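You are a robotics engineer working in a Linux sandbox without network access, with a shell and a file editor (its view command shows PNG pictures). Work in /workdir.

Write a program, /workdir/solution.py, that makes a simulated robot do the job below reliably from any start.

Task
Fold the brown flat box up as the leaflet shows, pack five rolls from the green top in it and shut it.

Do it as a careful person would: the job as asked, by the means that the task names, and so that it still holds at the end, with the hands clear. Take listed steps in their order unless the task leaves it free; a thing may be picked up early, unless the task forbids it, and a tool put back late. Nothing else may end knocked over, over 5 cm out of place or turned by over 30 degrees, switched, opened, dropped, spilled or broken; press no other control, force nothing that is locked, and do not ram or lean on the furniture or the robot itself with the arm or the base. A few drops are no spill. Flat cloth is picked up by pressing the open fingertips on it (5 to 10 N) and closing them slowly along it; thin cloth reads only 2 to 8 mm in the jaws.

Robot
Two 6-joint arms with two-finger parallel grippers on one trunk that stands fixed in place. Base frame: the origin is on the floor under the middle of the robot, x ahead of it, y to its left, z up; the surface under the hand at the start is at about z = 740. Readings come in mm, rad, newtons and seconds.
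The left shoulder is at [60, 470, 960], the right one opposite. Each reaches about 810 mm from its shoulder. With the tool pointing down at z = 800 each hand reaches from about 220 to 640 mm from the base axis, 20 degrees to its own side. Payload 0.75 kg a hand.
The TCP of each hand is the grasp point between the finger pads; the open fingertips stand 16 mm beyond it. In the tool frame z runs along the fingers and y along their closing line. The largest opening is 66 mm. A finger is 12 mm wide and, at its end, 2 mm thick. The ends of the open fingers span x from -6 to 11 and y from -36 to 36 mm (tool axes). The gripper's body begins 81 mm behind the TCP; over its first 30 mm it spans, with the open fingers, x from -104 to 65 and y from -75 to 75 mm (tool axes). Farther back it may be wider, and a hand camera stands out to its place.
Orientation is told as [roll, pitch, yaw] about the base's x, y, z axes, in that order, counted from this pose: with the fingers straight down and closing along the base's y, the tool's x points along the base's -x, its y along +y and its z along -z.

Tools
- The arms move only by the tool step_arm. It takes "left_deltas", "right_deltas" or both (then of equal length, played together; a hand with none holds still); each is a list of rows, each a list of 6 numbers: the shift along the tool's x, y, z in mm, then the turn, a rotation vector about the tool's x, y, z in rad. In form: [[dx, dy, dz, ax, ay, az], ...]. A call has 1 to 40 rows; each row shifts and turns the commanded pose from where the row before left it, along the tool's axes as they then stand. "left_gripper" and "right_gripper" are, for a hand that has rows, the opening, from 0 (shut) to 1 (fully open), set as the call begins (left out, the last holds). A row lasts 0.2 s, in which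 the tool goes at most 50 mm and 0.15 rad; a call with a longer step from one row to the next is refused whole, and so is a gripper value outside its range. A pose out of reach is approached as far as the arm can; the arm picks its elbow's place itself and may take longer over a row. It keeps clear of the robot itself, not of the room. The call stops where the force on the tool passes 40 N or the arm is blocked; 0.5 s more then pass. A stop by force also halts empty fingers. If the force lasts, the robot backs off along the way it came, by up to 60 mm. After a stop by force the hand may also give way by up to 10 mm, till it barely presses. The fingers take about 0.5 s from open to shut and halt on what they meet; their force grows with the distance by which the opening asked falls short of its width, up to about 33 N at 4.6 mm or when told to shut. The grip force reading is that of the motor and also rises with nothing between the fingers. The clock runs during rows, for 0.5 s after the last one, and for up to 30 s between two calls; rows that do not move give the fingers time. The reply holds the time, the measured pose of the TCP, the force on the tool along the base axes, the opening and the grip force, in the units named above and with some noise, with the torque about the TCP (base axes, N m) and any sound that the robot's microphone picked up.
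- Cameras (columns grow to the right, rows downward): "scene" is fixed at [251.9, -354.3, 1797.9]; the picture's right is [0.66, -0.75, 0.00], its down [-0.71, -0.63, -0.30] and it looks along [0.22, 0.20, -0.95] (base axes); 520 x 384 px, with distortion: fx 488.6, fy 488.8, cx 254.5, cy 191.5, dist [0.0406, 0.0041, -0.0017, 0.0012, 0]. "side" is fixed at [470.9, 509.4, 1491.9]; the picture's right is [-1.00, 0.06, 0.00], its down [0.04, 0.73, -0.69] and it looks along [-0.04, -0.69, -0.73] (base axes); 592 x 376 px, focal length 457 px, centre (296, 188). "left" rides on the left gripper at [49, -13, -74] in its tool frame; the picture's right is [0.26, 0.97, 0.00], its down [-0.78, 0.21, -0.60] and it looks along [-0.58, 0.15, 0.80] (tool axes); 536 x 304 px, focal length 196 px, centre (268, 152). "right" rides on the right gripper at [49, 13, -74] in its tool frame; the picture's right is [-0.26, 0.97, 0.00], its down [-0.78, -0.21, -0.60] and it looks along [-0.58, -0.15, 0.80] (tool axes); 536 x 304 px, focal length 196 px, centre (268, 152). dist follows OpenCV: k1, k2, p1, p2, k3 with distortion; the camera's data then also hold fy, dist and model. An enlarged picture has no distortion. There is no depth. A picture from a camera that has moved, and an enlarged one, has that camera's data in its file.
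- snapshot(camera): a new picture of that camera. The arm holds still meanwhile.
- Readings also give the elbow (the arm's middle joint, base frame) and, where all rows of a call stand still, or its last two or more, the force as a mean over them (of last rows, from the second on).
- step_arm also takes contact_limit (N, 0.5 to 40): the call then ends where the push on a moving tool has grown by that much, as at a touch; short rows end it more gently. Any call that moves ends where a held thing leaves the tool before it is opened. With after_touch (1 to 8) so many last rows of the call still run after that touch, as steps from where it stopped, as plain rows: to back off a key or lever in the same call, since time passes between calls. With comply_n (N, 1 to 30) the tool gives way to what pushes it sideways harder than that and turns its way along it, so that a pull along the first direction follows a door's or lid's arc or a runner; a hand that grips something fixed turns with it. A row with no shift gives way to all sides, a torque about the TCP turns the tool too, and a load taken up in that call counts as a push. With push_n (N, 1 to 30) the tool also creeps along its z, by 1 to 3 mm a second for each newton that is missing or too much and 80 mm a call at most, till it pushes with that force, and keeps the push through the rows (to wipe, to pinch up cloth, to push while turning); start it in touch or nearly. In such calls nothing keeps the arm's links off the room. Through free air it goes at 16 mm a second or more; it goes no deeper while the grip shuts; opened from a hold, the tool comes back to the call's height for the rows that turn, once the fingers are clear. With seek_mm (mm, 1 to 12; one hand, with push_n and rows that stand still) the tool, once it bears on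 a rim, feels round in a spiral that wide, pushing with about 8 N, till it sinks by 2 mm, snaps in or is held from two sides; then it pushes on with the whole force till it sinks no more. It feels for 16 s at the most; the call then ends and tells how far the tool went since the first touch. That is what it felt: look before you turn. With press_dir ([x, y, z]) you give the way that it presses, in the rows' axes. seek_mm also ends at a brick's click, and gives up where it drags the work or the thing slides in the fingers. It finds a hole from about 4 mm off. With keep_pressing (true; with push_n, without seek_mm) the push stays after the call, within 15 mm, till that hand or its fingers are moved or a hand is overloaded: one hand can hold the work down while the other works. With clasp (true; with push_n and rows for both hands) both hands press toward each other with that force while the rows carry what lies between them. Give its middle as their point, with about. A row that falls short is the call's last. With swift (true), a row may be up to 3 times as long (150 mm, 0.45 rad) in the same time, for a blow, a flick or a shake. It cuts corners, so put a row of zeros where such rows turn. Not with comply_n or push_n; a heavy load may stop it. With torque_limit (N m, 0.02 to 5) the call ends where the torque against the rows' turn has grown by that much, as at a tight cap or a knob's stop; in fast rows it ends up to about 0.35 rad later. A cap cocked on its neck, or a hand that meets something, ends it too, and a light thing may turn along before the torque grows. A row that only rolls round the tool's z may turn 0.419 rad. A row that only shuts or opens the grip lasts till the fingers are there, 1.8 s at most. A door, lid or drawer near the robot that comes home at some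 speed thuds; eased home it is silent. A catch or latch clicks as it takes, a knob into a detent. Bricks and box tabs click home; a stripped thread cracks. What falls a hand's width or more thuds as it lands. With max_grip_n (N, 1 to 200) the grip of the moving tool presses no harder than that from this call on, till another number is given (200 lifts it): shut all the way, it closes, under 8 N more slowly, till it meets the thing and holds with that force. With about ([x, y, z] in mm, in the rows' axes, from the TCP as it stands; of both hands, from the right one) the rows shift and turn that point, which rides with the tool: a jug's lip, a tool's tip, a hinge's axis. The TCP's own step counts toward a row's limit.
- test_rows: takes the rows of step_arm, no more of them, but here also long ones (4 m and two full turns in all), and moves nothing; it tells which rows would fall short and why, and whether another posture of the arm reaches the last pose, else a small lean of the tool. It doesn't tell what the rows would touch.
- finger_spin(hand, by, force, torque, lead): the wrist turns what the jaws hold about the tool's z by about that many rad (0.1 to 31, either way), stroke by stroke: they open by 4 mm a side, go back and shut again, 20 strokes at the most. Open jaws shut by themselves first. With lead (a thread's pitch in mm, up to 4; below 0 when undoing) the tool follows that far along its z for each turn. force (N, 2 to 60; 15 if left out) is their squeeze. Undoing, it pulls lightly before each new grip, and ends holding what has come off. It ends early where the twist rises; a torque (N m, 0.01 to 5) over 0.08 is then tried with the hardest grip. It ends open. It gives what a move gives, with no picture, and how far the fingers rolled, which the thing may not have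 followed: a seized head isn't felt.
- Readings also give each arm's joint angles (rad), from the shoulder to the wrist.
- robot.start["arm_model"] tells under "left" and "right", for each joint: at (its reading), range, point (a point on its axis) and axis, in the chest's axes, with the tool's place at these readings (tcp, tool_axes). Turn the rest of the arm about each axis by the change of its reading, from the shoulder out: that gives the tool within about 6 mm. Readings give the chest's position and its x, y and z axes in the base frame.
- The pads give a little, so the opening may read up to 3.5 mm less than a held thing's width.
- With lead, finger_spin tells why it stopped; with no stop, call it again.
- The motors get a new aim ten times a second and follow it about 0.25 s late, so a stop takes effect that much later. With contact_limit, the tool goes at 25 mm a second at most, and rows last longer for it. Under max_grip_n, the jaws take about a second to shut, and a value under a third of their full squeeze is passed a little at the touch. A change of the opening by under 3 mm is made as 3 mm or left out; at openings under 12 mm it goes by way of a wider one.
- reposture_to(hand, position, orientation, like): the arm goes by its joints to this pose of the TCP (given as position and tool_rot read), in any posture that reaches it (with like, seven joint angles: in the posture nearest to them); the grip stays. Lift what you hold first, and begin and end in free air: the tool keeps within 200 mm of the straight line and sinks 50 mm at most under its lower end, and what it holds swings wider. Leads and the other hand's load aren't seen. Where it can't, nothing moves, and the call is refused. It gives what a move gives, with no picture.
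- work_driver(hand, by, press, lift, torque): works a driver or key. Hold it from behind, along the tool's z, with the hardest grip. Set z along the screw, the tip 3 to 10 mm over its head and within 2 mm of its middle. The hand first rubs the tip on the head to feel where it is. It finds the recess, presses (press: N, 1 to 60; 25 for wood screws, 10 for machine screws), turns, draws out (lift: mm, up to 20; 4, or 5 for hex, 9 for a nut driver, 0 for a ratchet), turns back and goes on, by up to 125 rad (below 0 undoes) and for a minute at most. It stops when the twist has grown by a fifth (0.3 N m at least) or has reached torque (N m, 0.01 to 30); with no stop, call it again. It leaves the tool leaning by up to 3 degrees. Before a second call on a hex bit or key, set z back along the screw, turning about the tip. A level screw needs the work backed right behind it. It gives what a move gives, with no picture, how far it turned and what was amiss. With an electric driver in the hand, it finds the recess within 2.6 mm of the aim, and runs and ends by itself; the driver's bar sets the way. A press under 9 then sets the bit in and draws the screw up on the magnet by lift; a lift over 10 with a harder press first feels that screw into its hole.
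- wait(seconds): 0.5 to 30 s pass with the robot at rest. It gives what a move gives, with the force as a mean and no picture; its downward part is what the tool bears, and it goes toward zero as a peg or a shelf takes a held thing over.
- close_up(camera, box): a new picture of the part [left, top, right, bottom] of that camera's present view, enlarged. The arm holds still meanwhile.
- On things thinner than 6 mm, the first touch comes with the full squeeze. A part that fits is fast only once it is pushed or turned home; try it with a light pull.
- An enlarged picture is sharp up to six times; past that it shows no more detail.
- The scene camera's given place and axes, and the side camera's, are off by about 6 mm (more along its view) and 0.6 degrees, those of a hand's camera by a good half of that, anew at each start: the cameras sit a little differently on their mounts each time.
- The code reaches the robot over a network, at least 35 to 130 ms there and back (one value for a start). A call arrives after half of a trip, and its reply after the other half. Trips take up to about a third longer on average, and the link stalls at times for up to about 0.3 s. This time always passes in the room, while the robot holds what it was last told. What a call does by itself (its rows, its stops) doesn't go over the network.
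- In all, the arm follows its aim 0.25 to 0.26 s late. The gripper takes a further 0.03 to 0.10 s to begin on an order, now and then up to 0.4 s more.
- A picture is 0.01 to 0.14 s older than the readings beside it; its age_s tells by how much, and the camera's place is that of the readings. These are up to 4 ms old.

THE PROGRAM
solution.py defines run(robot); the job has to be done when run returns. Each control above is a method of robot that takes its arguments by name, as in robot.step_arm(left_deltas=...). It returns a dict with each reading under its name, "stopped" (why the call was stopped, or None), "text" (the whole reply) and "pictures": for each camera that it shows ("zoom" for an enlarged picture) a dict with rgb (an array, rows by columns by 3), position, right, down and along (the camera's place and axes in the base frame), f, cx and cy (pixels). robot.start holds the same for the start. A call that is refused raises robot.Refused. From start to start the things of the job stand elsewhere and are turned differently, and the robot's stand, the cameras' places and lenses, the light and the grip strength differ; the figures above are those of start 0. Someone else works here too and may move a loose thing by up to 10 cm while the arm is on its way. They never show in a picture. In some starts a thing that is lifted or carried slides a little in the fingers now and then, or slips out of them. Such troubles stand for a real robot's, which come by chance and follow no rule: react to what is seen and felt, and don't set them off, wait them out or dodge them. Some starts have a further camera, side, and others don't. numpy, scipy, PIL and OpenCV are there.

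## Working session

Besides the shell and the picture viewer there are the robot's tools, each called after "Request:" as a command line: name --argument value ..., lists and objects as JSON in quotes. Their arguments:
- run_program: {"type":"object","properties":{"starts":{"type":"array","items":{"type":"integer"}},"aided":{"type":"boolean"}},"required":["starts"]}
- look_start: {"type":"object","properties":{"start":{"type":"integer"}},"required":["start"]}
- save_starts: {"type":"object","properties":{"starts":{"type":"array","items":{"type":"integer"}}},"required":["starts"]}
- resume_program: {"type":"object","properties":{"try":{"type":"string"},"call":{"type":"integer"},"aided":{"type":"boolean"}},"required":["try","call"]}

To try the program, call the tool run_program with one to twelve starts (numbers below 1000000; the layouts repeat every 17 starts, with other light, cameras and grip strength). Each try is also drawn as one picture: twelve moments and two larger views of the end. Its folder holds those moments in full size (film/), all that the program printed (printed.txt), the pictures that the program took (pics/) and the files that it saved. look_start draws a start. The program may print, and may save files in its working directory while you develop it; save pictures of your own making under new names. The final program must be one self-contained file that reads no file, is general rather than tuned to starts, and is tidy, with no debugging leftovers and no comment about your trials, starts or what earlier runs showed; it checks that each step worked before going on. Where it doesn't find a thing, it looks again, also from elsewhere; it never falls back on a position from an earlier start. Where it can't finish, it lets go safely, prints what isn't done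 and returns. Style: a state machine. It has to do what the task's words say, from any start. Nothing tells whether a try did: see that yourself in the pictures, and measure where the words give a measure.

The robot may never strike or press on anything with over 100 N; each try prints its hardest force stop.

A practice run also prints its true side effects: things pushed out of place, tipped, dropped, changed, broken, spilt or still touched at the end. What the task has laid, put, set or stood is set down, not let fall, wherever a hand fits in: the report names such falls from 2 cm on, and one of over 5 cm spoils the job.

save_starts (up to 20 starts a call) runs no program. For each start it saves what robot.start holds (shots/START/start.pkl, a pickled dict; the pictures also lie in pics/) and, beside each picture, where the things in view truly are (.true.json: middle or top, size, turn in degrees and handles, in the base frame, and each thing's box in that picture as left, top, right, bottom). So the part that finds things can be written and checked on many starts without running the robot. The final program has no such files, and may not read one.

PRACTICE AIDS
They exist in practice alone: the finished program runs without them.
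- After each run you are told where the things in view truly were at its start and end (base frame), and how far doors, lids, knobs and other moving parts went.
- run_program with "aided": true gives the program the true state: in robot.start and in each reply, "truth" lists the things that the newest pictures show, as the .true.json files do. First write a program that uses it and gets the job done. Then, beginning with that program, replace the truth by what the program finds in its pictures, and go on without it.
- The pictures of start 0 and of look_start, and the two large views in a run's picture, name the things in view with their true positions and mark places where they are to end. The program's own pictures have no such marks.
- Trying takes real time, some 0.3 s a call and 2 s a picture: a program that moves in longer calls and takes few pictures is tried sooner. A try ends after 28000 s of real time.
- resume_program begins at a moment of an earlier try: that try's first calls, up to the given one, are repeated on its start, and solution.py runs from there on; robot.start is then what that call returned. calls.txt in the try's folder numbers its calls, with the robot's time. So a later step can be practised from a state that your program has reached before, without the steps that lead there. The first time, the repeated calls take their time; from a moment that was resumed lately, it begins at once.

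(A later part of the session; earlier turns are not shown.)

View /workdir/tmp/m.png

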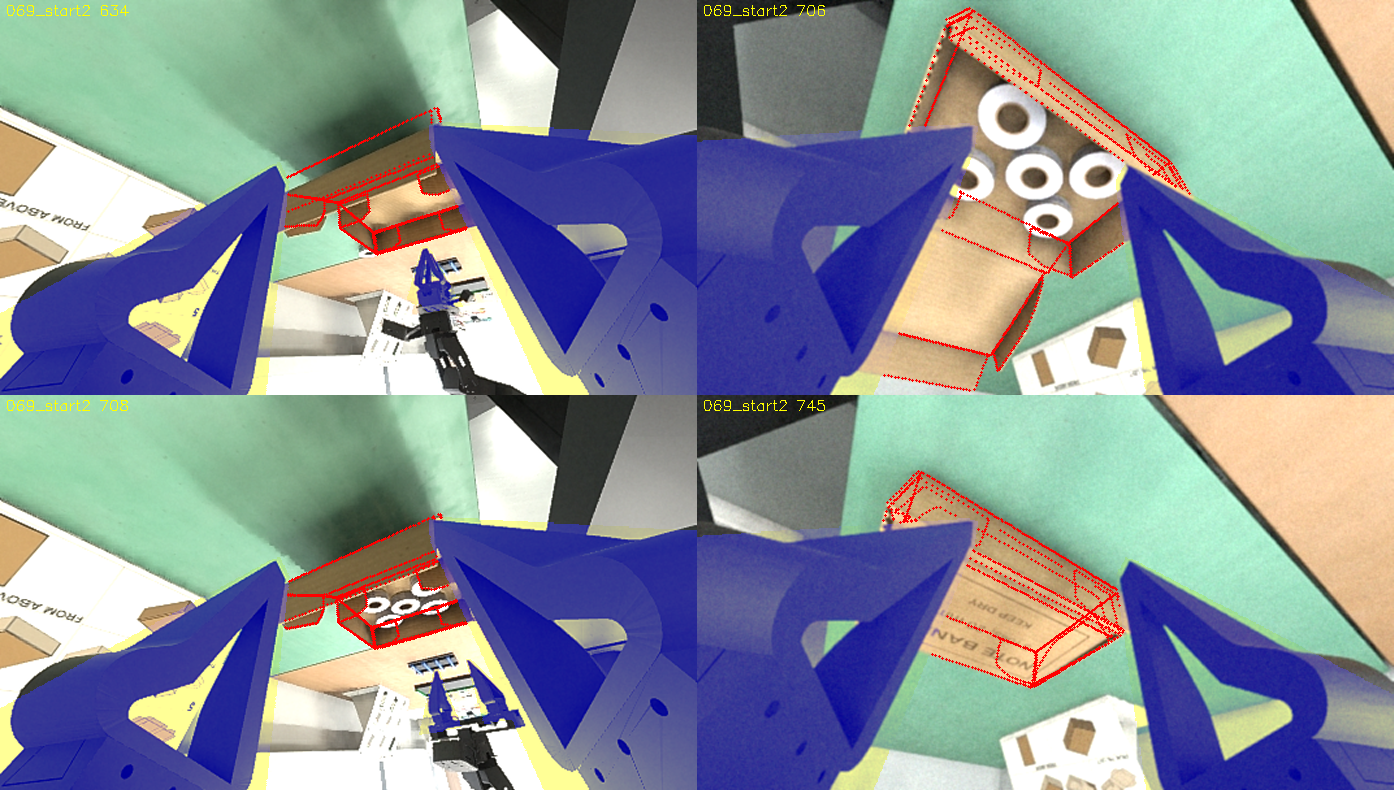

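```bash
cd /workdir; ls; wc -l src/*; cat src/1_geometry.py src/2_vision.py
```

```text
build.py
dev
ed.py
l.sh
last.sh
lk.py
mock.py
mock_extra.py
p.sh
pics
r.sh
runs
shots
solution.py
src
start0
tmp
  266 src/1_geometry.py
  357 src/2_vision.py
  114 src/3_world.py
  228 src/4_rig.py
  247 src/5_moves.py
  656 src/6_job.py
  115 src/dev.py
 1983 total
"""Folds a flat mailer box, packs five rolls into it and shuts it.

The box's frame has its origin under the middle of the base panel. Its x runs to the "far" side wall and its y to the
front wall. Folds are in degrees from flat, lengths in mm.
"""
import copy
import math
import re

import cv2
import numpy as np
from scipy.spatial.transform import Rotation


class Setback(Exception):
    """A step did not go as it should."""


# ---------------------------------------------------------------------------------------------------------- frames

DOWN = np.diag([-1.0, 1.0, -1.0])
EX, EY, EZ = np.eye(3)
TABLE_Z = 740.0


def vec(*xs):
    return np.array(xs, float)


def unit(v):
    return np.asarray(v, float) / np.linalg.norm(v)


def sin(degrees):
    return math.sin(math.radians(degrees))


def cos(degrees):
    return math.cos(math.radians(degrees))


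def xz(degrees):
    return vec(cos(degrees), 0, sin(degrees))


def bearing(v):
    return math.degrees(math.atan2(v[1], v[0]))


def turn(rotvec):
    return cv2.Rodrigues(np.asarray(rotvec, float))[0]


def turn_deg(axis, degrees):
    return turn(unit(axis) * math.radians(degrees))


def rotvec_of(rot):
    return Rotation.from_matrix(rot).as_rotvec()


def frame(rot=None, pos=None):
    t = np.eye(4)
    if rot is not None:
        t[:3, :3] = rot
    if pos is not None:
        t[:3, 3] = pos
    return t


def inverse(t):
    return frame(t[:3, :3].T, -t[:3, :3].T @ t[:3, 3])


def apply(t, points):
    return np.asarray(points, float) @ t[:3, :3].T + t[:3, 3]


def about(point, rot):
    point = np.asarray(point, float)
    return frame(rot, point - rot @ point)


def shift(*xyz):
    return frame(pos=vec(*xyz))


def nudge(x):
    return frame(turn(x[3:6]), x[:3])


def on_table(x, y, yaw=0.0):
    return frame(turn(EZ * yaw), vec(x, y, TABLE_Z))


def between(a, b, t):
    return frame(a[:3, :3] @ turn(t * rotvec_of(a[:3, :3].T @ b[:3, :3])), a[:3, 3] + t * (b[:3, 3] - a[:3, 3]))


def apart(a, b):
    """Distance and angle between two poses."""
    d = inverse(a) @ b
    return np.linalg.norm(d[:3, 3]), math.degrees(np.linalg.norm(rotvec_of(d[:3, :3])))


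def spaced(poses, step, twist):
    """The path through the poses, without the first, in steps of at most so many mm and rad."""
    out = []
    for a, b in zip(poses, poses[1:]):
        mm, degrees = apart(a, b)
        n = max(1, math.ceil(max(mm / step, math.radians(degrees) / twist) - 1e-6))
        out += [between(a, b, (i + 1) / n) for i in range(n)]
    return out


# ------------------------------------------------------------------------------------------------------------- box

CARD, HALF = 2.7, 1.35
WALL, RIM, LID = 52.9, 7.0, 153.8
FLAP_LENGTH = {"near side": 53.2, "far side": 53.2, "near wing": 44.7, "far wing": 44.7, "tuck": 45.1, "rim": 57.5}
ROLL_RADIUS, ROLL_HEIGHT, ROLLS = 27.0, 20.0, 5


def mirrored(half):
    return half + [(-x, y) for x, y in reversed(half)]


def make_panels():
    """For each panel of the flat blank: its parent, a point of its crease, the crease's axis and its outline."""
    panels = {
        "base": (None, (0, 0), (1, 0), mirrored([(106.5, -81.6), (106.5, 81.6)])),
        "front": ("base", (0, 81.6), (1, 0), mirrored([(108.0, 81.6), (108.0, 134.5)])),
        "rim": ("front", (0, 134.5), (1, 0), mirrored([(103.8, 134.5), (103.8, 141.5)])),
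        "inner": ("rim", (0, 141.5), (1, 0), mirrored([(103.6, 141.5), (100.9, 192.0)])),
        "back": ("base", (0, -81.6), (-1, 0), mirrored([(106.6, -134.4), (106.6, -81.6)])),
        "lid": ("back", (0, -134.4), (-1, 0), mirrored([(102.6, -288.4), (102.6, -134.4)])),
        "tuck": ("lid", (0, -288.2), (-1, 0), mirrored([(85.8, -333.3), (97.6, -288.2)])),
    }
    wall = [(106.5, -79.0), (159.7, -79.0), (159.7, 79.0), (106.5, 79.0)]
    ear = [(109.7, 78.2), (157.7, 78.2), (157.7, 118.2), (147.7, 137.9), (109.7, 137.9)]
    wing = [(102.2, -280.9), (146.9, -264.1), (146.9, -190.6), (138.1, -173.0), (129.2, -159.5), (120.2, -149.6),
            (111.3, -143.5), (102.2, -141.3)]
    for s, side in ((1, "far"), (-1, "near")):
        panels[side + " side"] = ("base", (s * 106.5, 0), (0, -s), [(s * x, y) for x, y in wall][::s])
        for e, end in ((1, "front"), (-1, "back")):
            outline = [(s * x, e * y) for x, y in ear][::s * e]
            panels[f"{side} {end} ear"] = (side + " side", (0, e * 78.2), (e, 0), outline)
        panels[side + " wing"] = ("lid", (s * 102.2, 0), (0, -s), [(s * x, y) for x, y in wing][::s])
    return panels


PANELS = make_panels()
HINGES = [name for name in PANELS if name != "base"]
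CORNERS = {name: np.array([(x, y, z) for z in (-CARD / 2, CARD / 2) for x, y in panel[3]])
           for name, panel in PANELS.items()}


def panel_frames(folds):
    frames = {"base": shift(0, 0, CARD / 2)}
    for name in HINGES:
        parent, point, axis, _ = PANELS[name]
        frames[name] = frames[parent] @ about(vec(*point, 0), turn(vec(*axis, 0) * math.radians(folds.get(name, 0))))
    return frames


def carried_by(hinges):
    """The panels that move with these hinges."""
    moving = set(hinges)
    for name in HINGES:
        if PANELS[name][0] in moving:
            moving.add(name)
    return moving


def crease_frame(name, along=0.0):
    """A frame on a crease of the flat blank: x points out over the flap, z up."""
    _, point, axis, _ = PANELS[name]
    a = vec(*axis, 0)
    return frame(np.column_stack([np.cross(EZ, a), -a, EZ]), vec(*point, CARD / 2) + np.abs(a) * along)


# ------------------------------------------------------------------------------------------------------------- arm

UPPER, FORE, HAND, CROOK, SHOULDER_STOP = 305.9, 300.0, 199.7, 0.1974, 1.2217
SHOULDER = {"left": vec(60, 470, 960), "right": vec(60, -470, 960)}
OPEN = 66.0
TIP = vec(2.6, 0, 16.0)


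def arm_frames(hand, q):
    """Frames of the six links; the last is the TCP."""
    s = 1.0 if hand == "right" else -1.0
    t1 = frame(turn(EZ * s * q[0]), SHOULDER[hand])
    t2 = t1 @ frame(turn(EY * q[1]))
    t3 = t2 @ shift(UPPER * math.sin(CROOK), 0, UPPER * math.cos(CROOK)) @ frame(turn(EY * q[2]))
    t4 = t3 @ shift(0, 0, FORE) @ frame(turn(EZ * s * q[3]))
    t5 = t4 @ frame(turn(EY * q[4]))
    t6 = t5 @ frame(turn(EZ * s * q[5])) @ shift(0, 0, HAND)
    return t1, t2, t3, t4, t5, t6


def wrist_from_shoulder(hand, tool):
    return tool[:3, 3] - HAND * tool[:3, 2] - SHOULDER[hand]


def joints_for(hand, tool, near=None):
    """Joint angles for a pose of the TCP, or None where it is out of reach."""
    s = 1.0 if hand == "right" else -1.0
    w = wrist_from_shoulder(hand, tool)
    d = np.linalg.norm(w)
    if not 60 < d < UPPER + FORE - 0.5:
        return None
    azimuth = math.atan2(w[1], w[0])
    lean = math.atan2(math.hypot(w[0], w[1]), w[2]) - math.acos((UPPER ** 2 + d * d - FORE ** 2) / (2 * UPPER * d))
    bend = math.pi - math.acos((UPPER ** 2 + FORE ** 2 - d * d) / (2 * UPPER * FORE))
    r = (turn(EZ * azimuth) @ turn(EY * (lean + bend))).T @ tool[:3, :3]
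    pitch = math.acos(np.clip(r[2, 2], -1, 1))
    options = []
    for k in (1, -1):
        roll = math.atan2(k * r[1, 2], k * r[0, 2])
        spin = math.atan2(k * r[2, 1], -k * r[2, 0])
        options.append(vec(s * azimuth, lean - CROOK, bend + CROOK, s * roll, k * pitch, s * spin))
    if near is None:
        return options[0]
    return min(options, key=lambda q: np.abs(q - near)[3:].sum())


def jacobian(hand, q):
    """Shift and turn of the TCP for each radian of each joint."""
    s = 1.0 if hand == "right" else -1.0
    links = arm_frames(hand, q)
    columns = []
    for link, axis in zip(links, (s * EZ, EY, EY, s * EZ, EY, s * EZ)):
        a = link[:3, :3] @ axis
        columns.append(np.concatenate([np.cross(a, links[-1][:3, 3] - link[:3, 3]), a]))
    return np.array(columns).T


def pointing(tip, toward=0.0, tilt=0.0, spin=0.0):
    """The tool with the middle of its fingertips at a point, tilted toward a bearing and spun round its own axis."""
    rot = turn_deg(EZ, toward) @ turn_deg(-EY, tilt) @ turn_deg(EZ, spin) @ DOWN
    return frame(rot, np.asarray(tip, float) - rot @ TIP)


def spare_reach(hand, tool):
    """How much farther the arm could stretch at a pose."""
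    w = wrist_from_shoulder(hand, tool)
    d = np.linalg.norm(w)
    short = min(max(math.acos(w[2] / d) - CROOK - SHOULDER_STOP, 0), 1)
    return UPPER * math.cos(short) + math.sqrt(FORE ** 2 - (UPPER * math.sin(short)) ** 2) - d


def is_handy(hand, tool):
    """Whether the arm reaches a pose with some room and with its wrist bent."""
    return spare_reach(hand, tool) > 12 and joints_for(hand, tool)[4] > 0.15


def within_reach(hand, tool, spare=14.0):
    """The pose, tilted about its fingertips as far as the arm needs to get there."""
    tip = apply(tool, TIP)
    axis = np.cross(tip - SHOULDER[hand], EZ)
    for tilt in range(0, 46):
        tilted = about(tip, turn_deg(axis, tilt)) @ tool
        if spare_reach(hand, tilted) > spare:
            return tilted
    return None
# -------------------------------------------------------------------------------------------------------- pictures

def ramp(values, low, high):
    return np.clip((values - low) / (high - low), 0, 1)


class View:
    """One picture with its camera. Its layer `card` is 1 on brown card, -1 on the green top and 0 elsewhere."""

    def __init__(self, name, picture):
        self.name = name
        right, down = unit(picture["right"]), np.asarray(picture["down"], float)
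        down = unit(down - right * (down @ right))
        self.given = frame(np.column_stack([right, down, np.cross(right, down)]), picture["position"])
        self.pose, self.joints = self.given, None
        self.f = vec(picture["f"], picture.get("fy", picture["f"]))
        self.centre = vec(picture["cx"], picture["cy"]) - 0.5
        self.dist = np.asarray(picture.get("dist", np.zeros(5)), float)
        self.size = picture["rgb"].shape[1::-1]
        smooth = cv2.GaussianBlur(picture["rgb"].astype(np.float32), (0, 0), 0.8) + 4.0
        self.light = np.ascontiguousarray(smooth[..., 1])
        self.white = np.log(np.minimum(smooth[..., 0], smooth[..., 2]))
        red, blue = np.log(smooth[..., 0] / self.light), np.log(smooth[..., 2] / self.light)
        self.tone = red - blue
        self.card = (ramp(red, 0.03, 0.09) * ramp(-blue, 0.11, 0.18) - ramp(-red, 0.08, 0.15)) * ramp(self.light, 14, 26)
        self.shade = np.log(self.light + 15)
        self.hidden = np.zeros(self.size[::-1], np.uint8)

    def hide(self, tool, width):
        """Leaves a gripper's fingers out of what is taken for the box."""
        for side in (1, -1):
            rails = np.stack([finger_section(side, width, back) for back in (-2, 100)], 1)
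            corners = np.vstack([clipped(rail) for rail in apply(inverse(self.pose) @ tool, rails)])
            if len(corners) >= 3:
                fill_hull(self.hidden, self.pixels(corners))

    def pixels(self, points):
        """Pixel places of points given in the camera's frame."""
        xy = points[..., :2] / np.maximum(points[..., 2:], 1.0)
        if self.dist.any():
            k1, k2, p1, p2, k3 = self.dist[:5]
            r2 = np.minimum((xy ** 2).sum(-1), 1.0)
            x, y = xy[..., 0], xy[..., 1]
            g = 1 + r2 * (k1 + r2 * (k2 + r2 * k3))
            xy = np.stack([x * g + 2 * p1 * x * y + p2 * (r2 + 2 * x * x),
                           y * g + p1 * (r2 + 2 * y * y) + 2 * p2 * x * y], -1)
        return xy * self.f + self.centre

    def project(self, points):
        return self.pixels(apply(inverse(self.pose), points))

    def inside(self, pixels, margin=1.0):
        return ((pixels > margin) & (pixels < vec(*self.size) - 1 - margin)).all(-1)

    def shows(self, pixels, margin=1.0):
        return self.inside(pixels, margin) & (self.sample(self.hidden, pixels) == 0)

    @staticmethod
    def sample(layer, pixels):
        p = np.clip(pixels, -9, 9999).astype(np.float32)
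        rows = p.reshape(len(p), -1, 2)
        values = cv2.remap(layer, rows[..., 0], rows[..., 1], cv2.INTER_LINEAR, borderMode=cv2.BORDER_REPLICATE)
        return values.reshape(p.shape[:-1])

    def from_above(self, layer, grid):
        """A layer's values at a grid of points, and which of them are in the picture."""
        at = self.project(grid)
        return self.sample(layer, at), self.inside(at) & (apply(inverse(self.pose), grid)[..., 2] > 0)


def finger_section(side, width, back):
    """The corners of a finger, with some room round it, so far behind its tip (tool frame)."""
    return np.array([(x, side * (width / 2 + y), TIP[2] - back)
                     for x in (-3 - 0.35 * back, 8 + 0.22 * back) for y in (-1 + 0.05 * back, 4 + 0.46 * back)])


def level_grid(low, high, cell, z):
    x, y = np.meshgrid(np.arange(low[0], high[0], cell), np.arange(low[1], high[1], cell), indexing="ij")
    return np.dstack([x, y, np.full(x.shape, z)])


def on_panel(name, points):
    """Which points of a panel's plane lie within its outline."""
    corners = np.array(PANELS[name][3], float)
    sides, to = np.roll(corners, -1, 0) - corners, points[:, None, :2] - corners
    return (sides[:, 0] * to[..., 1] > sides[:, 1] * to[..., 0]).all(1)


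def make_edges(name, spacing=4.0):
    """Points along a panel's edges, the edge's direction there, and whether it is cut rather than creased."""
    corners = np.array(PANELS[name][3], float)
    points, ways = [], []
    for a, b in zip(corners, np.roll(corners, -1, 0)):
        count = int(np.linalg.norm(b - a) / spacing)
        for i in range(count):
            point = a + (b - a) * (i + 0.5) / count
            on_tab = name == "inner" and point[1] > 190 and 38 < abs(point[0]) < 78
            if not on_tab:
                points.append([*point, 0.0])
                ways.append([*unit(b - a), 0.0])
    points, ways = np.array(points), np.array(ways)
    return points, ways, ~np.any([on_panel(other, points + 2 * np.cross(ways, EZ)) for other in PANELS], 0)


EDGES = {name: make_edges(name) for name in PANELS}


def clipped(polygon, nearest=8.0):
    """The part of a polygon that lies before the camera."""
    if polygon[:, 2].min() >= nearest:
        return polygon
    out = []
    for a, b in zip(polygon, np.roll(polygon, -1, 0)):
        if a[2] >= nearest:
            out.append(a)
        if (a[2] >= nearest) != (b[2] >= nearest):
            out.append(a + (b - a) * (nearest - a[2]) / (b[2] - a[2]))
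    return np.array(out).reshape(-1, 3)


def fill_hull(mask, pixels):
    cv2.fillConvexPoly(mask, cv2.convexHull((np.clip(pixels, -8000, 8000) * 8).astype(np.int32)), 1, shift=3)


def box_mask(view, box_in_camera, frames, panels=PANELS):
    mask = np.zeros(view.size[::-1], np.uint8)
    for name in panels:
        faces = np.split(apply(box_in_camera @ frames[name], CORNERS[name]), 2)
        corners = np.vstack([clipped(face) for face in faces])
        if len(corners) >= 3:
            fill_hull(mask, view.pixels(corners))
    return mask


def edges_in_view(view, name, panel_in_camera):
    """A panel's edge points in the picture: on the panel, their pixels, normals there, and pixels for a mm."""
    points, ways, _ = EDGES[name]
    placed = apply(panel_in_camera, points)
    at = view.pixels(placed)
    keep = (placed[:, 2] > 25) & view.shows(at, 3)
    along = (view.pixels(apply(panel_in_camera, points + ways)) - at)[keep]
    normals = along[:, ::-1] * (1, -1) / np.maximum(np.linalg.norm(along, axis=1), 1e-6)[:, None]
    return points[keep], at[keep], normals, view.f[0] / placed[keep, 2]


def card_edges(view, at, normals, halves):
    """How far along each normal, within so many pixels, brown card gives way to green or grey; nan where it doesn't."""
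    index, rows = np.arange(49), np.arange(len(at))
    steps = np.outer(halves, np.linspace(-1, 1, 49))
    lines = at[:, None] + normals[:, None] * steps[..., None]
    tone, card, light = (view.sample(layer, lines) for layer in (view.tone, view.card, view.light))
    seen = view.shows(lines, 0)
    ahead = index + 2 * np.clip(np.round(62 / halves), 1, 14).astype(int)[:, None]
    beyond = rows[:, None], np.minimum(ahead, 48)
    ground = ((card < -0.3) | ((np.abs(tone) < 0.15) & (light > 60))) & seen
    drop = tone - tone[beyond]
    good = (drop > 0.3) & (card > 0.5) & seen & ground[beyond] & (ahead <= 48)
    j = np.argmax(np.where(good, drop - 0.1 * np.abs(index + ahead - 48) / 24, -9), 1)
    part = np.clip((tone - tone[beyond][rows, j, None]) / np.maximum(drop[rows, j, None], 0.3), 0, 1)
    part = part * ((index >= j[:, None]) & (index <= ahead[rows, j, None]))
    return np.where(good[rows, j], steps[rows, j] + (part.sum(1) - 0.5) * halves / 24, np.nan)


class Outline:
    """The points where the card is seen to end against the green top, near the model's outline."""

    def __init__(self, view, box_in_camera, frames, reach, panels):
        self.view, self.groups = view, []
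        mask = box_mask(view, box_in_camera, frames)
        for name in panels:
            placed = box_in_camera @ frames[name]
            points, middle, normals, scales = edges_in_view(view, name, placed)
            for normal in (normals, -normals) if len(points) else ():
                rise = ((view.pixels(apply(placed, points + EZ)) - middle) * normal).sum(1)
                edge = points + np.outer(np.sign(rise), EZ) * CARD / 2
                at = view.pixels(apply(placed, edge))
                beyond = at[:, None] + normal[:, None] * (1.5 + np.outer(scales, [0.5, 2.0, 4.0]))[..., None]
                free = view.sample(mask, beyond).max(1) == 0
                if free.any():
                    offsets = card_edges(view, at, normal, np.maximum(reach * scales, 2.0) + 3.0)
                    found = free & np.isfinite(offsets)
                    if found.any():
                        self.groups.append((name, edge[found], (at + normal * offsets[:, None])[found],
                                            (normal / np.maximum(scales, 1.5)[:, None])[found]))
        self.count = sum(len(group[1]) for group in self.groups)

    def misfit(self, box_in_camera, frames):
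        return np.concatenate([((self.view.pixels(apply(box_in_camera @ frames[name], points)) - at) * normals).sum(1)
                               for name, points, at, normals in self.groups])


def outline_clash(view, box_in_camera, frames):
    """The share of the model's outline at which the picture shows green within it or card outside it."""
    mask = box_mask(view, box_in_camera, frames)
    agree = clash = 0
    for name in PANELS:
        _, at, normals, scales = edges_in_view(view, name, box_in_camera @ frames[name])
        if len(at):
            step = normals * (2 + 4 * scales)[:, None]
            probes = np.stack([at + step, at - step], 1)
            within = view.sample(mask, probes) > 0
            seen = view.sample(view.card, probes) * np.where(within, 1, -1)
            seen = seen[(within[:, 0] != within[:, 1]) & view.shows(probes).all(1)]
            agree += (seen > 0.5).all(1).sum()
            clash += (seen < -0.5).any(1).sum()
    return (clash + 2) / (agree + clash + 2)


def edge_support(view, box_in_camera, frames, panels=PANELS, play=1.0):
    """How much of these panels' edges the picture shows within `play` mm of the model's, and how much it lacks."""
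    placed = {name: box_in_camera @ frames[name] for name in PANELS}
    points = np.vstack([apply(placed[name], EDGES[name][0]) for name in panels])
    ways = np.vstack([EDGES[name][1] @ placed[name][:3, :3].T for name in panels])
    cut = np.concatenate([EDGES[name][2] for name in panels])
    at = view.pixels(points)
    visible = (points[:, 2] > 25) & view.shows(at, 3)
    for name in PANELS:
        into = inverse(placed[name])
        eye, local = into[:3, 3], apply(into, points)
        behind = local[:, 2] * np.sign(eye[2]) < -1.0
        through = eye + (local - eye) * (eye[2] / np.where(behind, eye[2] - local[:, 2], 1))[:, None]
        visible &= ~(behind & on_panel(name, through))
    if not visible.any():
        return np.zeros(2)
    along = (view.pixels(points + ways) - at)[visible]
    length = np.maximum(np.linalg.norm(along, axis=1), 1e-6)
    normals = along[:, ::-1] * (1, -1) / length[:, None]
    halves = (HALF + play) * view.f[0] / points[visible, 2] + 0.5
    lines = at[visible, None] + normals[:, None] * np.outer(halves, np.linspace(-1, 1, 9))[..., None]
    (shade, tone, card), (shade2, tone2, card2) = (
        [view.sample(layer, lines + k * normals[:, None]) for layer in (view.shade, view.tone, view.card)]
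        for k in (-1.2, 1.2))
    step = np.maximum(ramp(np.abs(shade - shade2), 0.06, 0.16), ramp(np.abs(tone - tone2), 0.12, 0.3))
    found = (step * (np.maximum(card, card2) > 0.4) * (np.minimum(shade, shade2) > 3.75)).max(1)
    known = cut[visible] & (np.abs(card) > 0.4).all(1) & (np.abs(card2) > 0.4).all(1)
    _, cell = np.unique(at[visible] // 8 @ (1, 1000), return_inverse=True)
    crowding = np.maximum(np.bincount(cell, np.minimum(length, 2.5))[cell] / 2.5, 1)
    return np.array([found, known * (1 - found)]) @ (np.minimum(length, 1) / crowding)


def likeness(view, box_in_camera, frames, panels=PANELS, play=1.0):
    """A score for the edges that the model shares with the picture, and for the card rather than green it covers."""
    covered = view.card[box_mask(view, box_in_camera, frames) > view.hidden].sum()
    scale = view.f[0] / (view.given[2, 3] - TABLE_Z)
    return edge_support(view, box_in_camera, frames, panels, play) @ (1, -0.7) + covered / scale ** 2 / 80


def likely_folds(view, box_in_camera, folds, options, count=4):
    """The few options for some folds, unlike each other, whose edges the picture shows best."""
    moving = carried_by(options[0])
    scores = [likeness(view, box_in_camera, panel_frames({**folds, **option}), moving, 2.0) for option in options]
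    chosen = []
    for index in np.argsort(scores)[::-1]:
        option = options[index]
        if len(chosen) < count and all(max(abs(option[name] - other[name]) for name in option) > 8 for other in chosen):
            chosen.append(option)
    return chosen


def find_box(view, folds, near, yaws):
    """Place and yaw at which the box's shape best fits the card that a fixed camera sees, and how well."""
    cell, half = 4.0, 96
    grid = level_grid((-60, -900), (960, 560), cell, TABLE_Z)
    card, seen = view.from_above(view.card, grid)
    card = (card * seen).astype(np.float32)
    frames, eye = panel_frames(folds), view.pose[:3, 3]
    best = (-np.inf, None)
    for yaw in yaws:
        shape = np.zeros((2 * half + 1, 2 * half + 1), np.uint8)
        for name in PANELS:
            rays = apply(on_table(*near, yaw) @ frames[name], CORNERS[name]) - eye
            shadow = (eye + rays * (TABLE_Z - eye[2]) / rays[:, 2:])[:, :2]
            fill_hull(shape, ((shadow - near) / cell + half)[:, ::-1])
        around = cv2.dilate(shape, np.ones((13, 13), np.uint8)) - shape
        score = cv2.filter2D(card, -1, (shape / shape.sum() - around / around.sum()).astype(np.float32) / 2,
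                             borderType=cv2.BORDER_CONSTANT)
        i, j = np.unravel_index(np.argmax(score), score.shape)
        best = max(best, (score[i, j], (*grid[i, j, :2], yaw)), key=lambda entry: entry[0])
    return vec(*best[1]), best[0]


def find_rolls(view, low, high, floor=TABLE_Z, cell=1.5):
    """Middles of the white rolls that lie flat between two corners, the clearest first."""
    grid = level_grid(np.subtract(low, 40), np.add(high, 40), cell, floor + ROLL_HEIGHT)
    white, seen = view.from_above(view.white, grid)
    card, _ = view.from_above(view.card, grid)
    offsets = level_grid((-39, -39), (39.1, 39.1), cell, 0)
    radius, angle = np.hypot(offsets[..., 0], offsets[..., 1]), np.arctan2(offsets[..., 1], offsets[..., 0])

    def mean(layer, inner, outer, part=True):
        area = ((radius >= inner) & (radius < outer) & part).astype(np.float32)
        return cv2.filter2D(layer.astype(np.float32), -1, area / area.sum(), borderType=cv2.BORDER_CONSTANT)

    ring = np.sort([mean(white, 16, 26, np.cos(angle - k * math.pi / 4) > 0.92) for k in range(8)], 0)[1]
    contrast = np.minimum(ring - mean(white, 0, 10), ring - mean(white, 29, 37))
    valid = (mean(seen, 0, 37) > 0.99) & (mean(np.abs(card), 29, 39) > 0.3)
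    sharp = np.where(valid & (contrast > 0.3), mean(white, 21, 27) - mean(white, 27.5, 33), 0)
    rolls = []
    while sharp.max() > 0.15:
        middle = grid[np.unravel_index(np.argmax(sharp), sharp.shape)]
        distance = np.linalg.norm(grid - middle, axis=2)
        weights = np.where(distance < 5, np.maximum(sharp - 0.85 * sharp.max(), 0), 0)
        rolls.append(np.tensordot(weights, grid[..., :2], 2) / weights.sum())
        sharp[distance < 45] = 0
    return rolls


def fingertip_outline(side, width):
    """Points on the outline of one fingertip as its hand camera sees it, with the outline's direction (tool frame)."""
    a, b, c = (vec(x, side * (width / 2 + y), TIP[2]) for x, y in ((-2.1, 0), (7.2, 0), (7.2, 3.1)))
    from_a, from_c = vec(-0.35, side * 0.1, -1), vec(0.22, side * 0.39, -1)
    backs = np.arange(3, 30, 2.5)
    points = [a + (b - a) * t for t in (0.25, 0.4, 0.6, 0.75)]
    points += [a + from_a * t for t in backs] + [c + from_c * t for t in backs]
    return np.array(points), np.array([EX] * 4 + [-from_a] * len(backs) + [from_c] * len(backs))


def robust_step(misfit, jac, x, centre, prior, scale, noise=0.0):
    """Least squares with Cauchy weights and a Gaussian prior, linear about x; gives the estimate and its information."""
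    y = x
    for _ in range(4):
        r = misfit + jac @ (y - x)
        w = 1 / (1 + (r / scale) ** 2) / max(scale, noise) ** 2
        info = jac.T @ (jac * w[:, None]) + prior
        y = y - np.linalg.solve(info, jac.T @ (w * r) + prior @ (y - centre))
    return y, info


def fit_mount(view, mount, width):
    """The hand camera's true place on the tool, from where it sees the open fingertips; None if it doesn't see them."""
    x, sigma = np.zeros(6), vec(2.5, 2.5, 4, 0.005, 0.005, 0.005)
    for reach in (14, 8, 4, 2, 2):
        into, found = inverse(mount @ nudge(x)), []
        steps = np.arange(-reach - 3, reach + 3.01, 0.25)
        for side in (1, -1):
            points, ways = fingertip_outline(side, width)
            at = view.pixels(apply(into, points))
            along = view.pixels(apply(into, points + ways)) - at
            normals = side * along[:, ::-1] * (1, -1) / np.linalg.norm(along, axis=1)[:, None]
            lines = view.sample(view.light, at[:, None] + normals[:, None] * steps[:, None])
            for point, pixel, normal, line in zip(points, at, normals, lines):
                dark, bright = line[:-20], line[20:]
                score = np.where((dark < 0.55 * bright) & (dark < 70), (bright - dark) / (dark + 20), 0)
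                j = int(np.argmax(score))
                if score[j] > 0.6:
                    part = np.clip((bright[j] - line[j:j + 21]) / (bright[j] - dark[j]), 0, 1)
                    found.append((point, pixel + normal * (steps[j] + (part.sum() - 0.5) * 0.25), normal))
        if len(found) < 30:
            return None
        points, pixels, normals = (np.array(column) for column in zip(*found))

        def misfit(y):
            return ((view.pixels(apply(inverse(mount @ nudge(y)), points)) - pixels) * normals).sum(1)

        jac = np.column_stack([(misfit(x + e) - misfit(x)) / e.sum() for e in np.diag(sigma * 1e-3)])
        x, _ = robust_step(misfit(x), jac, x, np.zeros(6), np.diag(sigma ** -2), reach / 5)
    return mount @ nudge(x) if (np.abs(misfit(x)) < 0.5).sum() >= 36 else None
```

```bash
cd /workdir; cat src/3_world.py src/4_rig.py
```

```text
# ----------------------------------------------------------------------------------------------------------- world

PLACE = slice(0, 3)
FOLDS = slice(3, 17)
FIXED_CAMERA = {"scene": slice(17, 23), "side": slice(23, 29)}
JOINT_OFFSET = {"left": slice(29, 35), "right": slice(35, 41)}
PLAY = {"left": slice(41, 47), "right": slice(47, 53)}
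MOUNT_TURN = {"left": slice(53, 56), "right": slice(56, 59)}
PLAY_SIGMA = vec(0.6, 0.6, 0.6, 0.002, 0.002, 0.002)


def fold_index(name):
    return FOLDS.start + HINGES.index(name)


class World:
    """Kalman estimate of the box's place and folds, of the arms' joint offsets and of the cameras' mounts."""

    def __init__(self):
        self.x, sigma = np.zeros(59), np.zeros(59)
        sigma[PLACE], sigma[FOLDS] = (30, 30, 0.1), 0.05
        for part in FIXED_CAMERA.values():
            sigma[part] = (6, 6, 10, 0.01, 0.01, 0.01)
        for hand in SHOULDER:
            sigma[JOINT_OFFSET[hand]] = (0.015, 0.015, 0.02, 0.04, 0.04, 0.04)
            sigma[PLAY[hand]], sigma[MOUNT_TURN[hand]] = PLAY_SIGMA, 0.005
        self.cov = np.diag(sigma ** 2)

    def box(self, x=None):
        return on_table(*(self.x if x is None else x)[PLACE])

    def folds(self, x=None):
        return dict(zip(HINGES, (self.x if x is None else x)[FOLDS]))

    def fold(self, name):
        return self.x[fold_index(name)]

    def reset(self, index, value, sigma):
        self.x[index] = value
        self.cov[index, :] = self.cov[:, index] = 0
        self.cov[index, index] = sigma ** 2

    def expect(self, folds, sigma):
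        for name, angle in folds.items():
            self.reset(fold_index(name), angle, sigma)

    def loosen(self, mm, degrees):
        self.cov[PLACE, PLACE] += np.diag(vec(mm, mm, math.radians(degrees)) ** 2)

    def moved_to(self, box):
        self.x[PLACE] = *box[:2, 3], math.radians(bearing(box[:, 0]))
        self.loosen(8, 3)

    def tool(self, hand, q, x=None):
        return arm_frames(hand, q + (self.x if x is None else x)[JOINT_OFFSET[hand]])[-1]

    def camera(self, view, x=None):
        x = self.x if x is None else x
        if view.name in FIXED_CAMERA:
            return view.given @ nudge(x[FIXED_CAMERA[view.name]])
        return (self.tool(view.name, view.joints, x) @ nudge(x[PLAY[view.name]])
                @ about(TIP, turn(x[MOUNT_TURN[view.name]])) @ view.mount)

    def box_in(self, view, x=None):
        return inverse(self.camera(view, x)) @ self.box(x)

    def fit(self, view, x, reaches, panels):
        """The estimate and its covariance after fitting these panels' outline from x on; None without enough of it."""
        parts = [PLACE, FOLDS] + [table[view.name] for table in (FIXED_CAMERA, JOINT_OFFSET, PLAY, MOUNT_TURN)
                                  if view.name in table]
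        steps, prior = np.diag(np.sqrt(np.diag(self.cov)) * 1e-3), np.linalg.inv(self.cov)
        for reach in reaches:
            placed, frames = self.box_in(view, x), panel_frames(self.folds(x))
            outline = Outline(view, placed, frames, reach, panels)
            if outline.count < 12:
                return None
            misfit, jac = outline.misfit(placed, frames), np.zeros((outline.count, len(x)))
            for part in parts:
                for i in np.flatnonzero(steps.diagonal()[part] > (1e-4 if part is FOLDS else 0)) + part.start:
                    y = x + steps[i]
                    moved = (placed, panel_frames(self.folds(y))) if part is FOLDS else (self.box_in(view, y), frames)
                    jac[:, i] = (outline.misfit(*moved) - misfit) / steps[i, i]
            x, info = robust_step(misfit, jac, x, self.x, prior, max(reach / 4, 0.4), 0.5)
        cov = np.linalg.inv(info)
        return x, (cov + cov.T) / 2

    def see(self, view, options=(), reach=12):
        """Takes in a picture of the box, choosing among the options for unsure folds; tells whether the model fits it."""
        if view.name in PLAY:
            for i, sigma in enumerate(PLAY_SIGMA):
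                self.reset(PLAY[view.name].start + i, 0.0, sigma)
        steady = [name for name in PANELS if not options or name not in carried_by(options[0])]
        x = (self.fit(view, self.x, [r for r in (40, 24, 12, 6) if r <= reach], steady) or [self.x])[0]
        trials = []
        for option in likely_folds(view, self.box_in(view, x), self.folds(x), options) if options else [{}]:
            trial, guess = copy.deepcopy(self), x.copy()
            trial.expect(option, 6.0)
            guess[FOLDS] = np.where([name in option for name in HINGES], trial.x[FOLDS], x[FOLDS])
            fitted = trial.fit(view, guess, (8, 4, 2, 1.5), PANELS)
            if fitted:
                seen = view, self.box_in(view, fitted[0]), panel_frames(self.folds(fitted[0]))
                shown, lacking = edge_support(*seen)
                if outline_clash(*seen) < 0.25 and lacking < 0.4 * shown:
                    surprise = np.minimum(((fitted[0] - self.x)[FOLDS] / 15) ** 2, 10).sum()
                    trials.append((likeness(*seen) - surprise, fitted))
        if not trials:
            return False
        _, fitted = max(trials, key=lambda trial: trial[0])
        self.x, self.cov = fitted
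        for name in options[0] if options else ():
            if self.cov[fold_index(name), fold_index(name)] > 9:
                self.expect({name: self.fold(name)}, 3.0)
        view.pose = self.camera(view)
        return True
# ------------------------------------------------------------------------------------------------------------ arms

LEVER = vec(450, 450, 350, 200, 200, 40)
STIFFNESS = vec(43, 265, 227, 10.4, 37, 10.4) * 1e3
FULL_GRIP = 200


def pose_read(reading, hand):
    rot = Rotation.from_euler("xyz", reading[hand + "_tool_rot"]).as_matrix() @ DOWN
    return frame(rot, reading[hand + "_position"])


def row_of(a, b):
    d = inverse(a) @ b
    return [float(x) for x in (*d[:3, 3], *rotvec_of(d[:3, :3]))]


class Hand:
    """One arm with its gripper and camera. It is led by its joints, ahead of them by what their friction takes."""

    def __init__(self, name, robot, world):
        self.name, self.robot, self.world = name, robot, world
        self.read(robot.start)
        self.learned = {1: np.zeros(6), -1: np.zeros(6)}
        self.taken_at, self.heard, self.other = None, "", None
        self.start_here()
        picture = robot.start["pictures"][name]
        self.given_mount, self.fitted_mount = inverse(self.reading) @ View(name, picture).given, None
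        self.view(picture)

    def read(self, reading):
        self.reading = pose_read(reading, self.name)
        listed = np.delete(reading[self.name + "_joint angles"], 2)
        q = joints_for(self.name, self.reading, listed)
        self.q = listed if q is None or abs(listed[4]) < 0.1 else q
        self.width = reading[self.name + "_width"]
        self.force = np.linalg.norm(reading[self.name + "_ft_force"])

    def start_here(self):
        self.sent, self.aim = self.reading, self.q.copy()
        self.way, self.lag, self.run_up, self.press = np.zeros(6), np.zeros(6), np.zeros(6), 0.0

    def drop_plans(self):
        """Forgets what was planned and not played."""
        commanded = joints_for(self.name, self.sent, self.q)
        self.aim, self.press = self.q.copy(), 0.0
        self.lag = np.zeros(6) if commanded is None else np.clip(self.q - commanded, -0.03, 0.03)

    @property
    def pose(self):
        return self.world.tool(self.name, self.q)

    @property
    def goal(self):
        return self.world.tool(self.name, self.aim)

    def joints(self, pose):
        offset = self.world.x[JOINT_OFFSET[self.name]]
        q = joints_for(self.name, pose, self.aim + offset)
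        if q is None:
            raise Setback(f"a pose is out of the {self.name} hand's reach")
        return q - offset

    def wrist_turn(self, pose):
        """How far the last joint is turned at a pose; large where it is out of reach."""
        q = joints_for(self.name, pose)
        return 9.0 if q is None else abs(q[5])

    def friction_lag(self, q, way):
        behind = apply(arm_frames(self.name, q)[-1], vec(0, 0, -90))
        reach = np.linalg.norm((behind - SHOULDER[self.name])[:2])
        forward = vec(-4, -17, -6, -3, -7, -4) * 1e-3 + self.learned[1]
        backward = vec(3, max(12 + 0.1 * (reach - 280), 12), 10, 4, 3, 3) * 1e-3 + self.learned[-1]
        return np.where(way > 0, forward, backward)

    def plan(self, poses, step=30.0, twist=0.11, press=0.0, at=0.0):
        """Commands that carry the tool through true poses, at last pressing down with a point of its closing line."""
        commands, self.run_up = [], np.zeros(6)
        poses = spaced([self.goal] + list(poses), step, twist)
        for pose, push in zip(poses, np.linspace(self.press, press, len(poses) + 1)[1:]):
            q = self.joints(pose)
            dq = q - self.aim
            way = np.where(np.abs(dq) < 1e-6, self.way, np.sign(dq))
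            self.run_up = np.where(way == self.way, self.run_up, 0) + np.abs(dq)
            self.lag += np.clip(self.friction_lag(q, way) - self.lag, -8 * np.abs(dq), 8 * np.abs(dq))
            self.aim, self.way = q, way
            wrench = np.concatenate([-push * EZ, np.cross(pose[:3, :3] @ (TIP + at * EY), -push * EZ)])
            lead = jacobian(self.name, q).T @ wrench / STIFFNESS
            lead[1] *= np.interp(self.lag[1], (-0.01, 0.02), (1.0, 1.35))
            commands.append(arm_frames(self.name, q - self.lag + lead)[-1])
        self.press = press
        return commands

    def correction(self):
        """The next command that takes up what is left of the joints' misses."""
        miss = self.aim - self.q
        for j in np.flatnonzero(np.abs(miss) * LEVER > 0.5):
            way = np.sign(miss[j])
            ahead = self.q[j] - (self.aim[j] - self.lag[j])
            usual = self.friction_lag(self.aim, np.full(6, way))[j]
            if way != self.way[j] or way * (ahead - usual) > 0.004:
                self.lag[j] = usual + way * 0.002
            else:
                self.lag[j] -= 0.8 * miss[j]
            self.way[j] = way
        return arm_frames(self.name, self.aim - self.lag)[-1]

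    def send(self, commands, width=None, grip=None):
        """Plays commands, with an opening in mm and a limit on the grip in N."""
        orders = {} if grip is None else {"max_grip_n": grip}
        if width is not None:
            orders[self.name + "_gripper"] = float(np.clip(width / OPEN, 0, 1))
        while commands:
            commands = spaced([self.sent] + commands, 48, 0.14)
            part, commands = commands[:40], commands[40:]
            orders[self.name + "_deltas"] = [row_of(a, b) for a, b in zip([self.sent] + part, part)]
            reply = self.robot.step_arm(**orders)
            self.read(reply)
            self.sent, self.heard = part[-1], self.heard + str(reply.get("heard", ""))
            if any("out of reach" in key for key in reply):
                self.reset_commands(reply)
                raise Setback(f"the {self.name} hand fell short of a pose")
            if reply["stopped"]:
                row, kept = re.search(r"row (\d+)", reply["stopped"]), self.other.sent
                self.other.read(reply)
                self.sent, self.other.sent = self.reading, self.other.reading
                if not ("left the tool" in reply["stopped"] and row) or self.taken_at is not None:
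                    self.other.start_here()
                    self.start_here()
                    raise Setback(reply["stopped"])
                commands = part[int(row.group(1)) - 1:] + commands
                if self.other.press or self.other.width < 20:
                    self.other.send([kept])

    def reset_commands(self, reply):
        """Makes the commanded pose that of the readings again."""
        self.start_here()
        self.read(self.robot.reposture_to(hand=self.name, position=list(reply[self.name + "_position"]),
                                          orientation=list(reply[self.name + "_tool_rot"])))

    def push(self, poses, width=None, grip=None, settle=0, tolerance=1.0, **way):
        """Goes through poses, in touch with something or not, and corrects the last up to `settle` times."""
        self.send(self.plan(poses, **way), width, grip)
        self.settle(settle, tolerance)

    def move(self, poses, width=None, grip=None, settle=0, tolerance=1.0, **way):
        """Goes through poses in free air, and learns from the miss how the joints lag."""
        self.send(self.plan(poses, **way), width, grip)
        for j in np.flatnonzero(self.run_up > 0.02):
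            self.learned[int(self.way[j])][j] += 0.4 * np.clip(self.q[j] - self.aim[j], -0.015, 0.015)
        self.settle(settle, tolerance)

    def settle(self, times, tolerance):
        for _ in range(times):
            mm, degrees = apart(self.goal @ shift(*TIP), self.pose @ shift(*TIP))
            if mm < tolerance and degrees < tolerance / 2:
                return
            self.send([self.correction()])

    def set_width(self, width, rows=2, grip=None):
        self.send([self.sent] * rows, width, grip)

    def travel(self, goal, width=None, above=110.0, then=(), **way):
        """Goes up, across and down to a pose, turning the wrist the way that keeps it off its stops."""
        a, b = self.pose, goal.copy()
        a[2, 3], b[2, 3] = max(a[2, 3], TABLE_Z + above), max(b[2, 3], TABLE_Z + above)
        a, b = (pose if (near := within_reach(self.name, pose, 6)) is None else near for pose in (a, b))
        qa = self.joints(a) + self.world.x[JOINT_OFFSET[self.name]]
        qb = joints_for(self.name, b)
        if qb is None:
            raise Setback(f"a pose is out of the {self.name} hand's reach")
        if abs(qb[3]) > 2:
            qb = joints_for(self.name, b, np.zeros(6))
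        path = [frame(arm_frames(self.name, qa + k * (qb - qa))[-1][:3, :3], a[:3, 3] + k * (b - a)[:3, 3])
                for k in np.linspace(0, 1, 7)]
        path = [pose if (near := within_reach(self.name, pose, 5)) is None else near for pose in path]
        grip = FULL_GRIP if self.taken_at is None else None
        self.move(path + [goal, *then], width, grip, step=45, twist=0.13, **way)

    def view(self, picture):
        view = View(self.name, picture)
        if self.fitted_mount is None and self.width > OPEN - 4:
            self.fitted_mount = fit_mount(view, self.given_mount, self.width)
        q = joints_for(self.name, view.given @ inverse(self.given_mount), self.q)
        view.joints = self.q.copy() if q is None or abs(self.q[4]) < 0.1 else q
        view.mount = self.given_mount if self.fitted_mount is None else self.fitted_mount
        view.pose = self.world.camera(view)
        return view

    def look(self):
        view = self.view(self.robot.snapshot(camera=self.name)["pictures"][self.name])
        view.hide(view.pose @ inverse(view.mount), self.width)
        view.hide(self.other.pose, self.other.width)
        return view


def jaws(base, side, point, roll, width, lean=0.0):
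    """Jaws that close along a frame's x, with the inner fingertip at a point and the outer one rolled up."""
    rot = turn_deg(-EY, roll) @ turn_deg(EX, lean) @ np.column_stack([side * EY, side * EX, -EZ])
    return base @ frame(rot, point - rot @ (TIP - side * width / 2 * EY))


class Across:
    """Poses of a hand whose jaws close across one of the box's creases, in that crease's frame."""

    def __init__(self, hand, name, along=0.0, lean=0.0):
        self.hand, self.local, self.lean = hand, crease_frame(name, along), lean
        turns = {}
        for self.side in (1, -1):
            upright = within_reach(hand.name, self.inner(vec(0, 0, 20), 0, OPEN, 0))
            turns[self.side] = 9.0 if upright is None else hand.wrist_turn(upright)
        self.side = min(turns, key=turns.get)

    @property
    def frame(self):
        return self.hand.world.box() @ self.local

    def inner(self, point, roll, width, lean=None):
        return jaws(self.frame, self.side, point, roll, width, self.lean if lean is None else lean)

    def middle(self, point, roll, width, lean=None):
        return self.inner(point - width / 2 * xz(roll), roll, width, lean)

    def outer(self, point, roll, width=OPEN, lean=None):
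        return self.inner(point - width * xz(roll), roll, width, lean)

    def inner_tip(self):
        return apply(inverse(self.frame) @ self.hand.pose, TIP - self.side * self.hand.width / 2 * EY)
```

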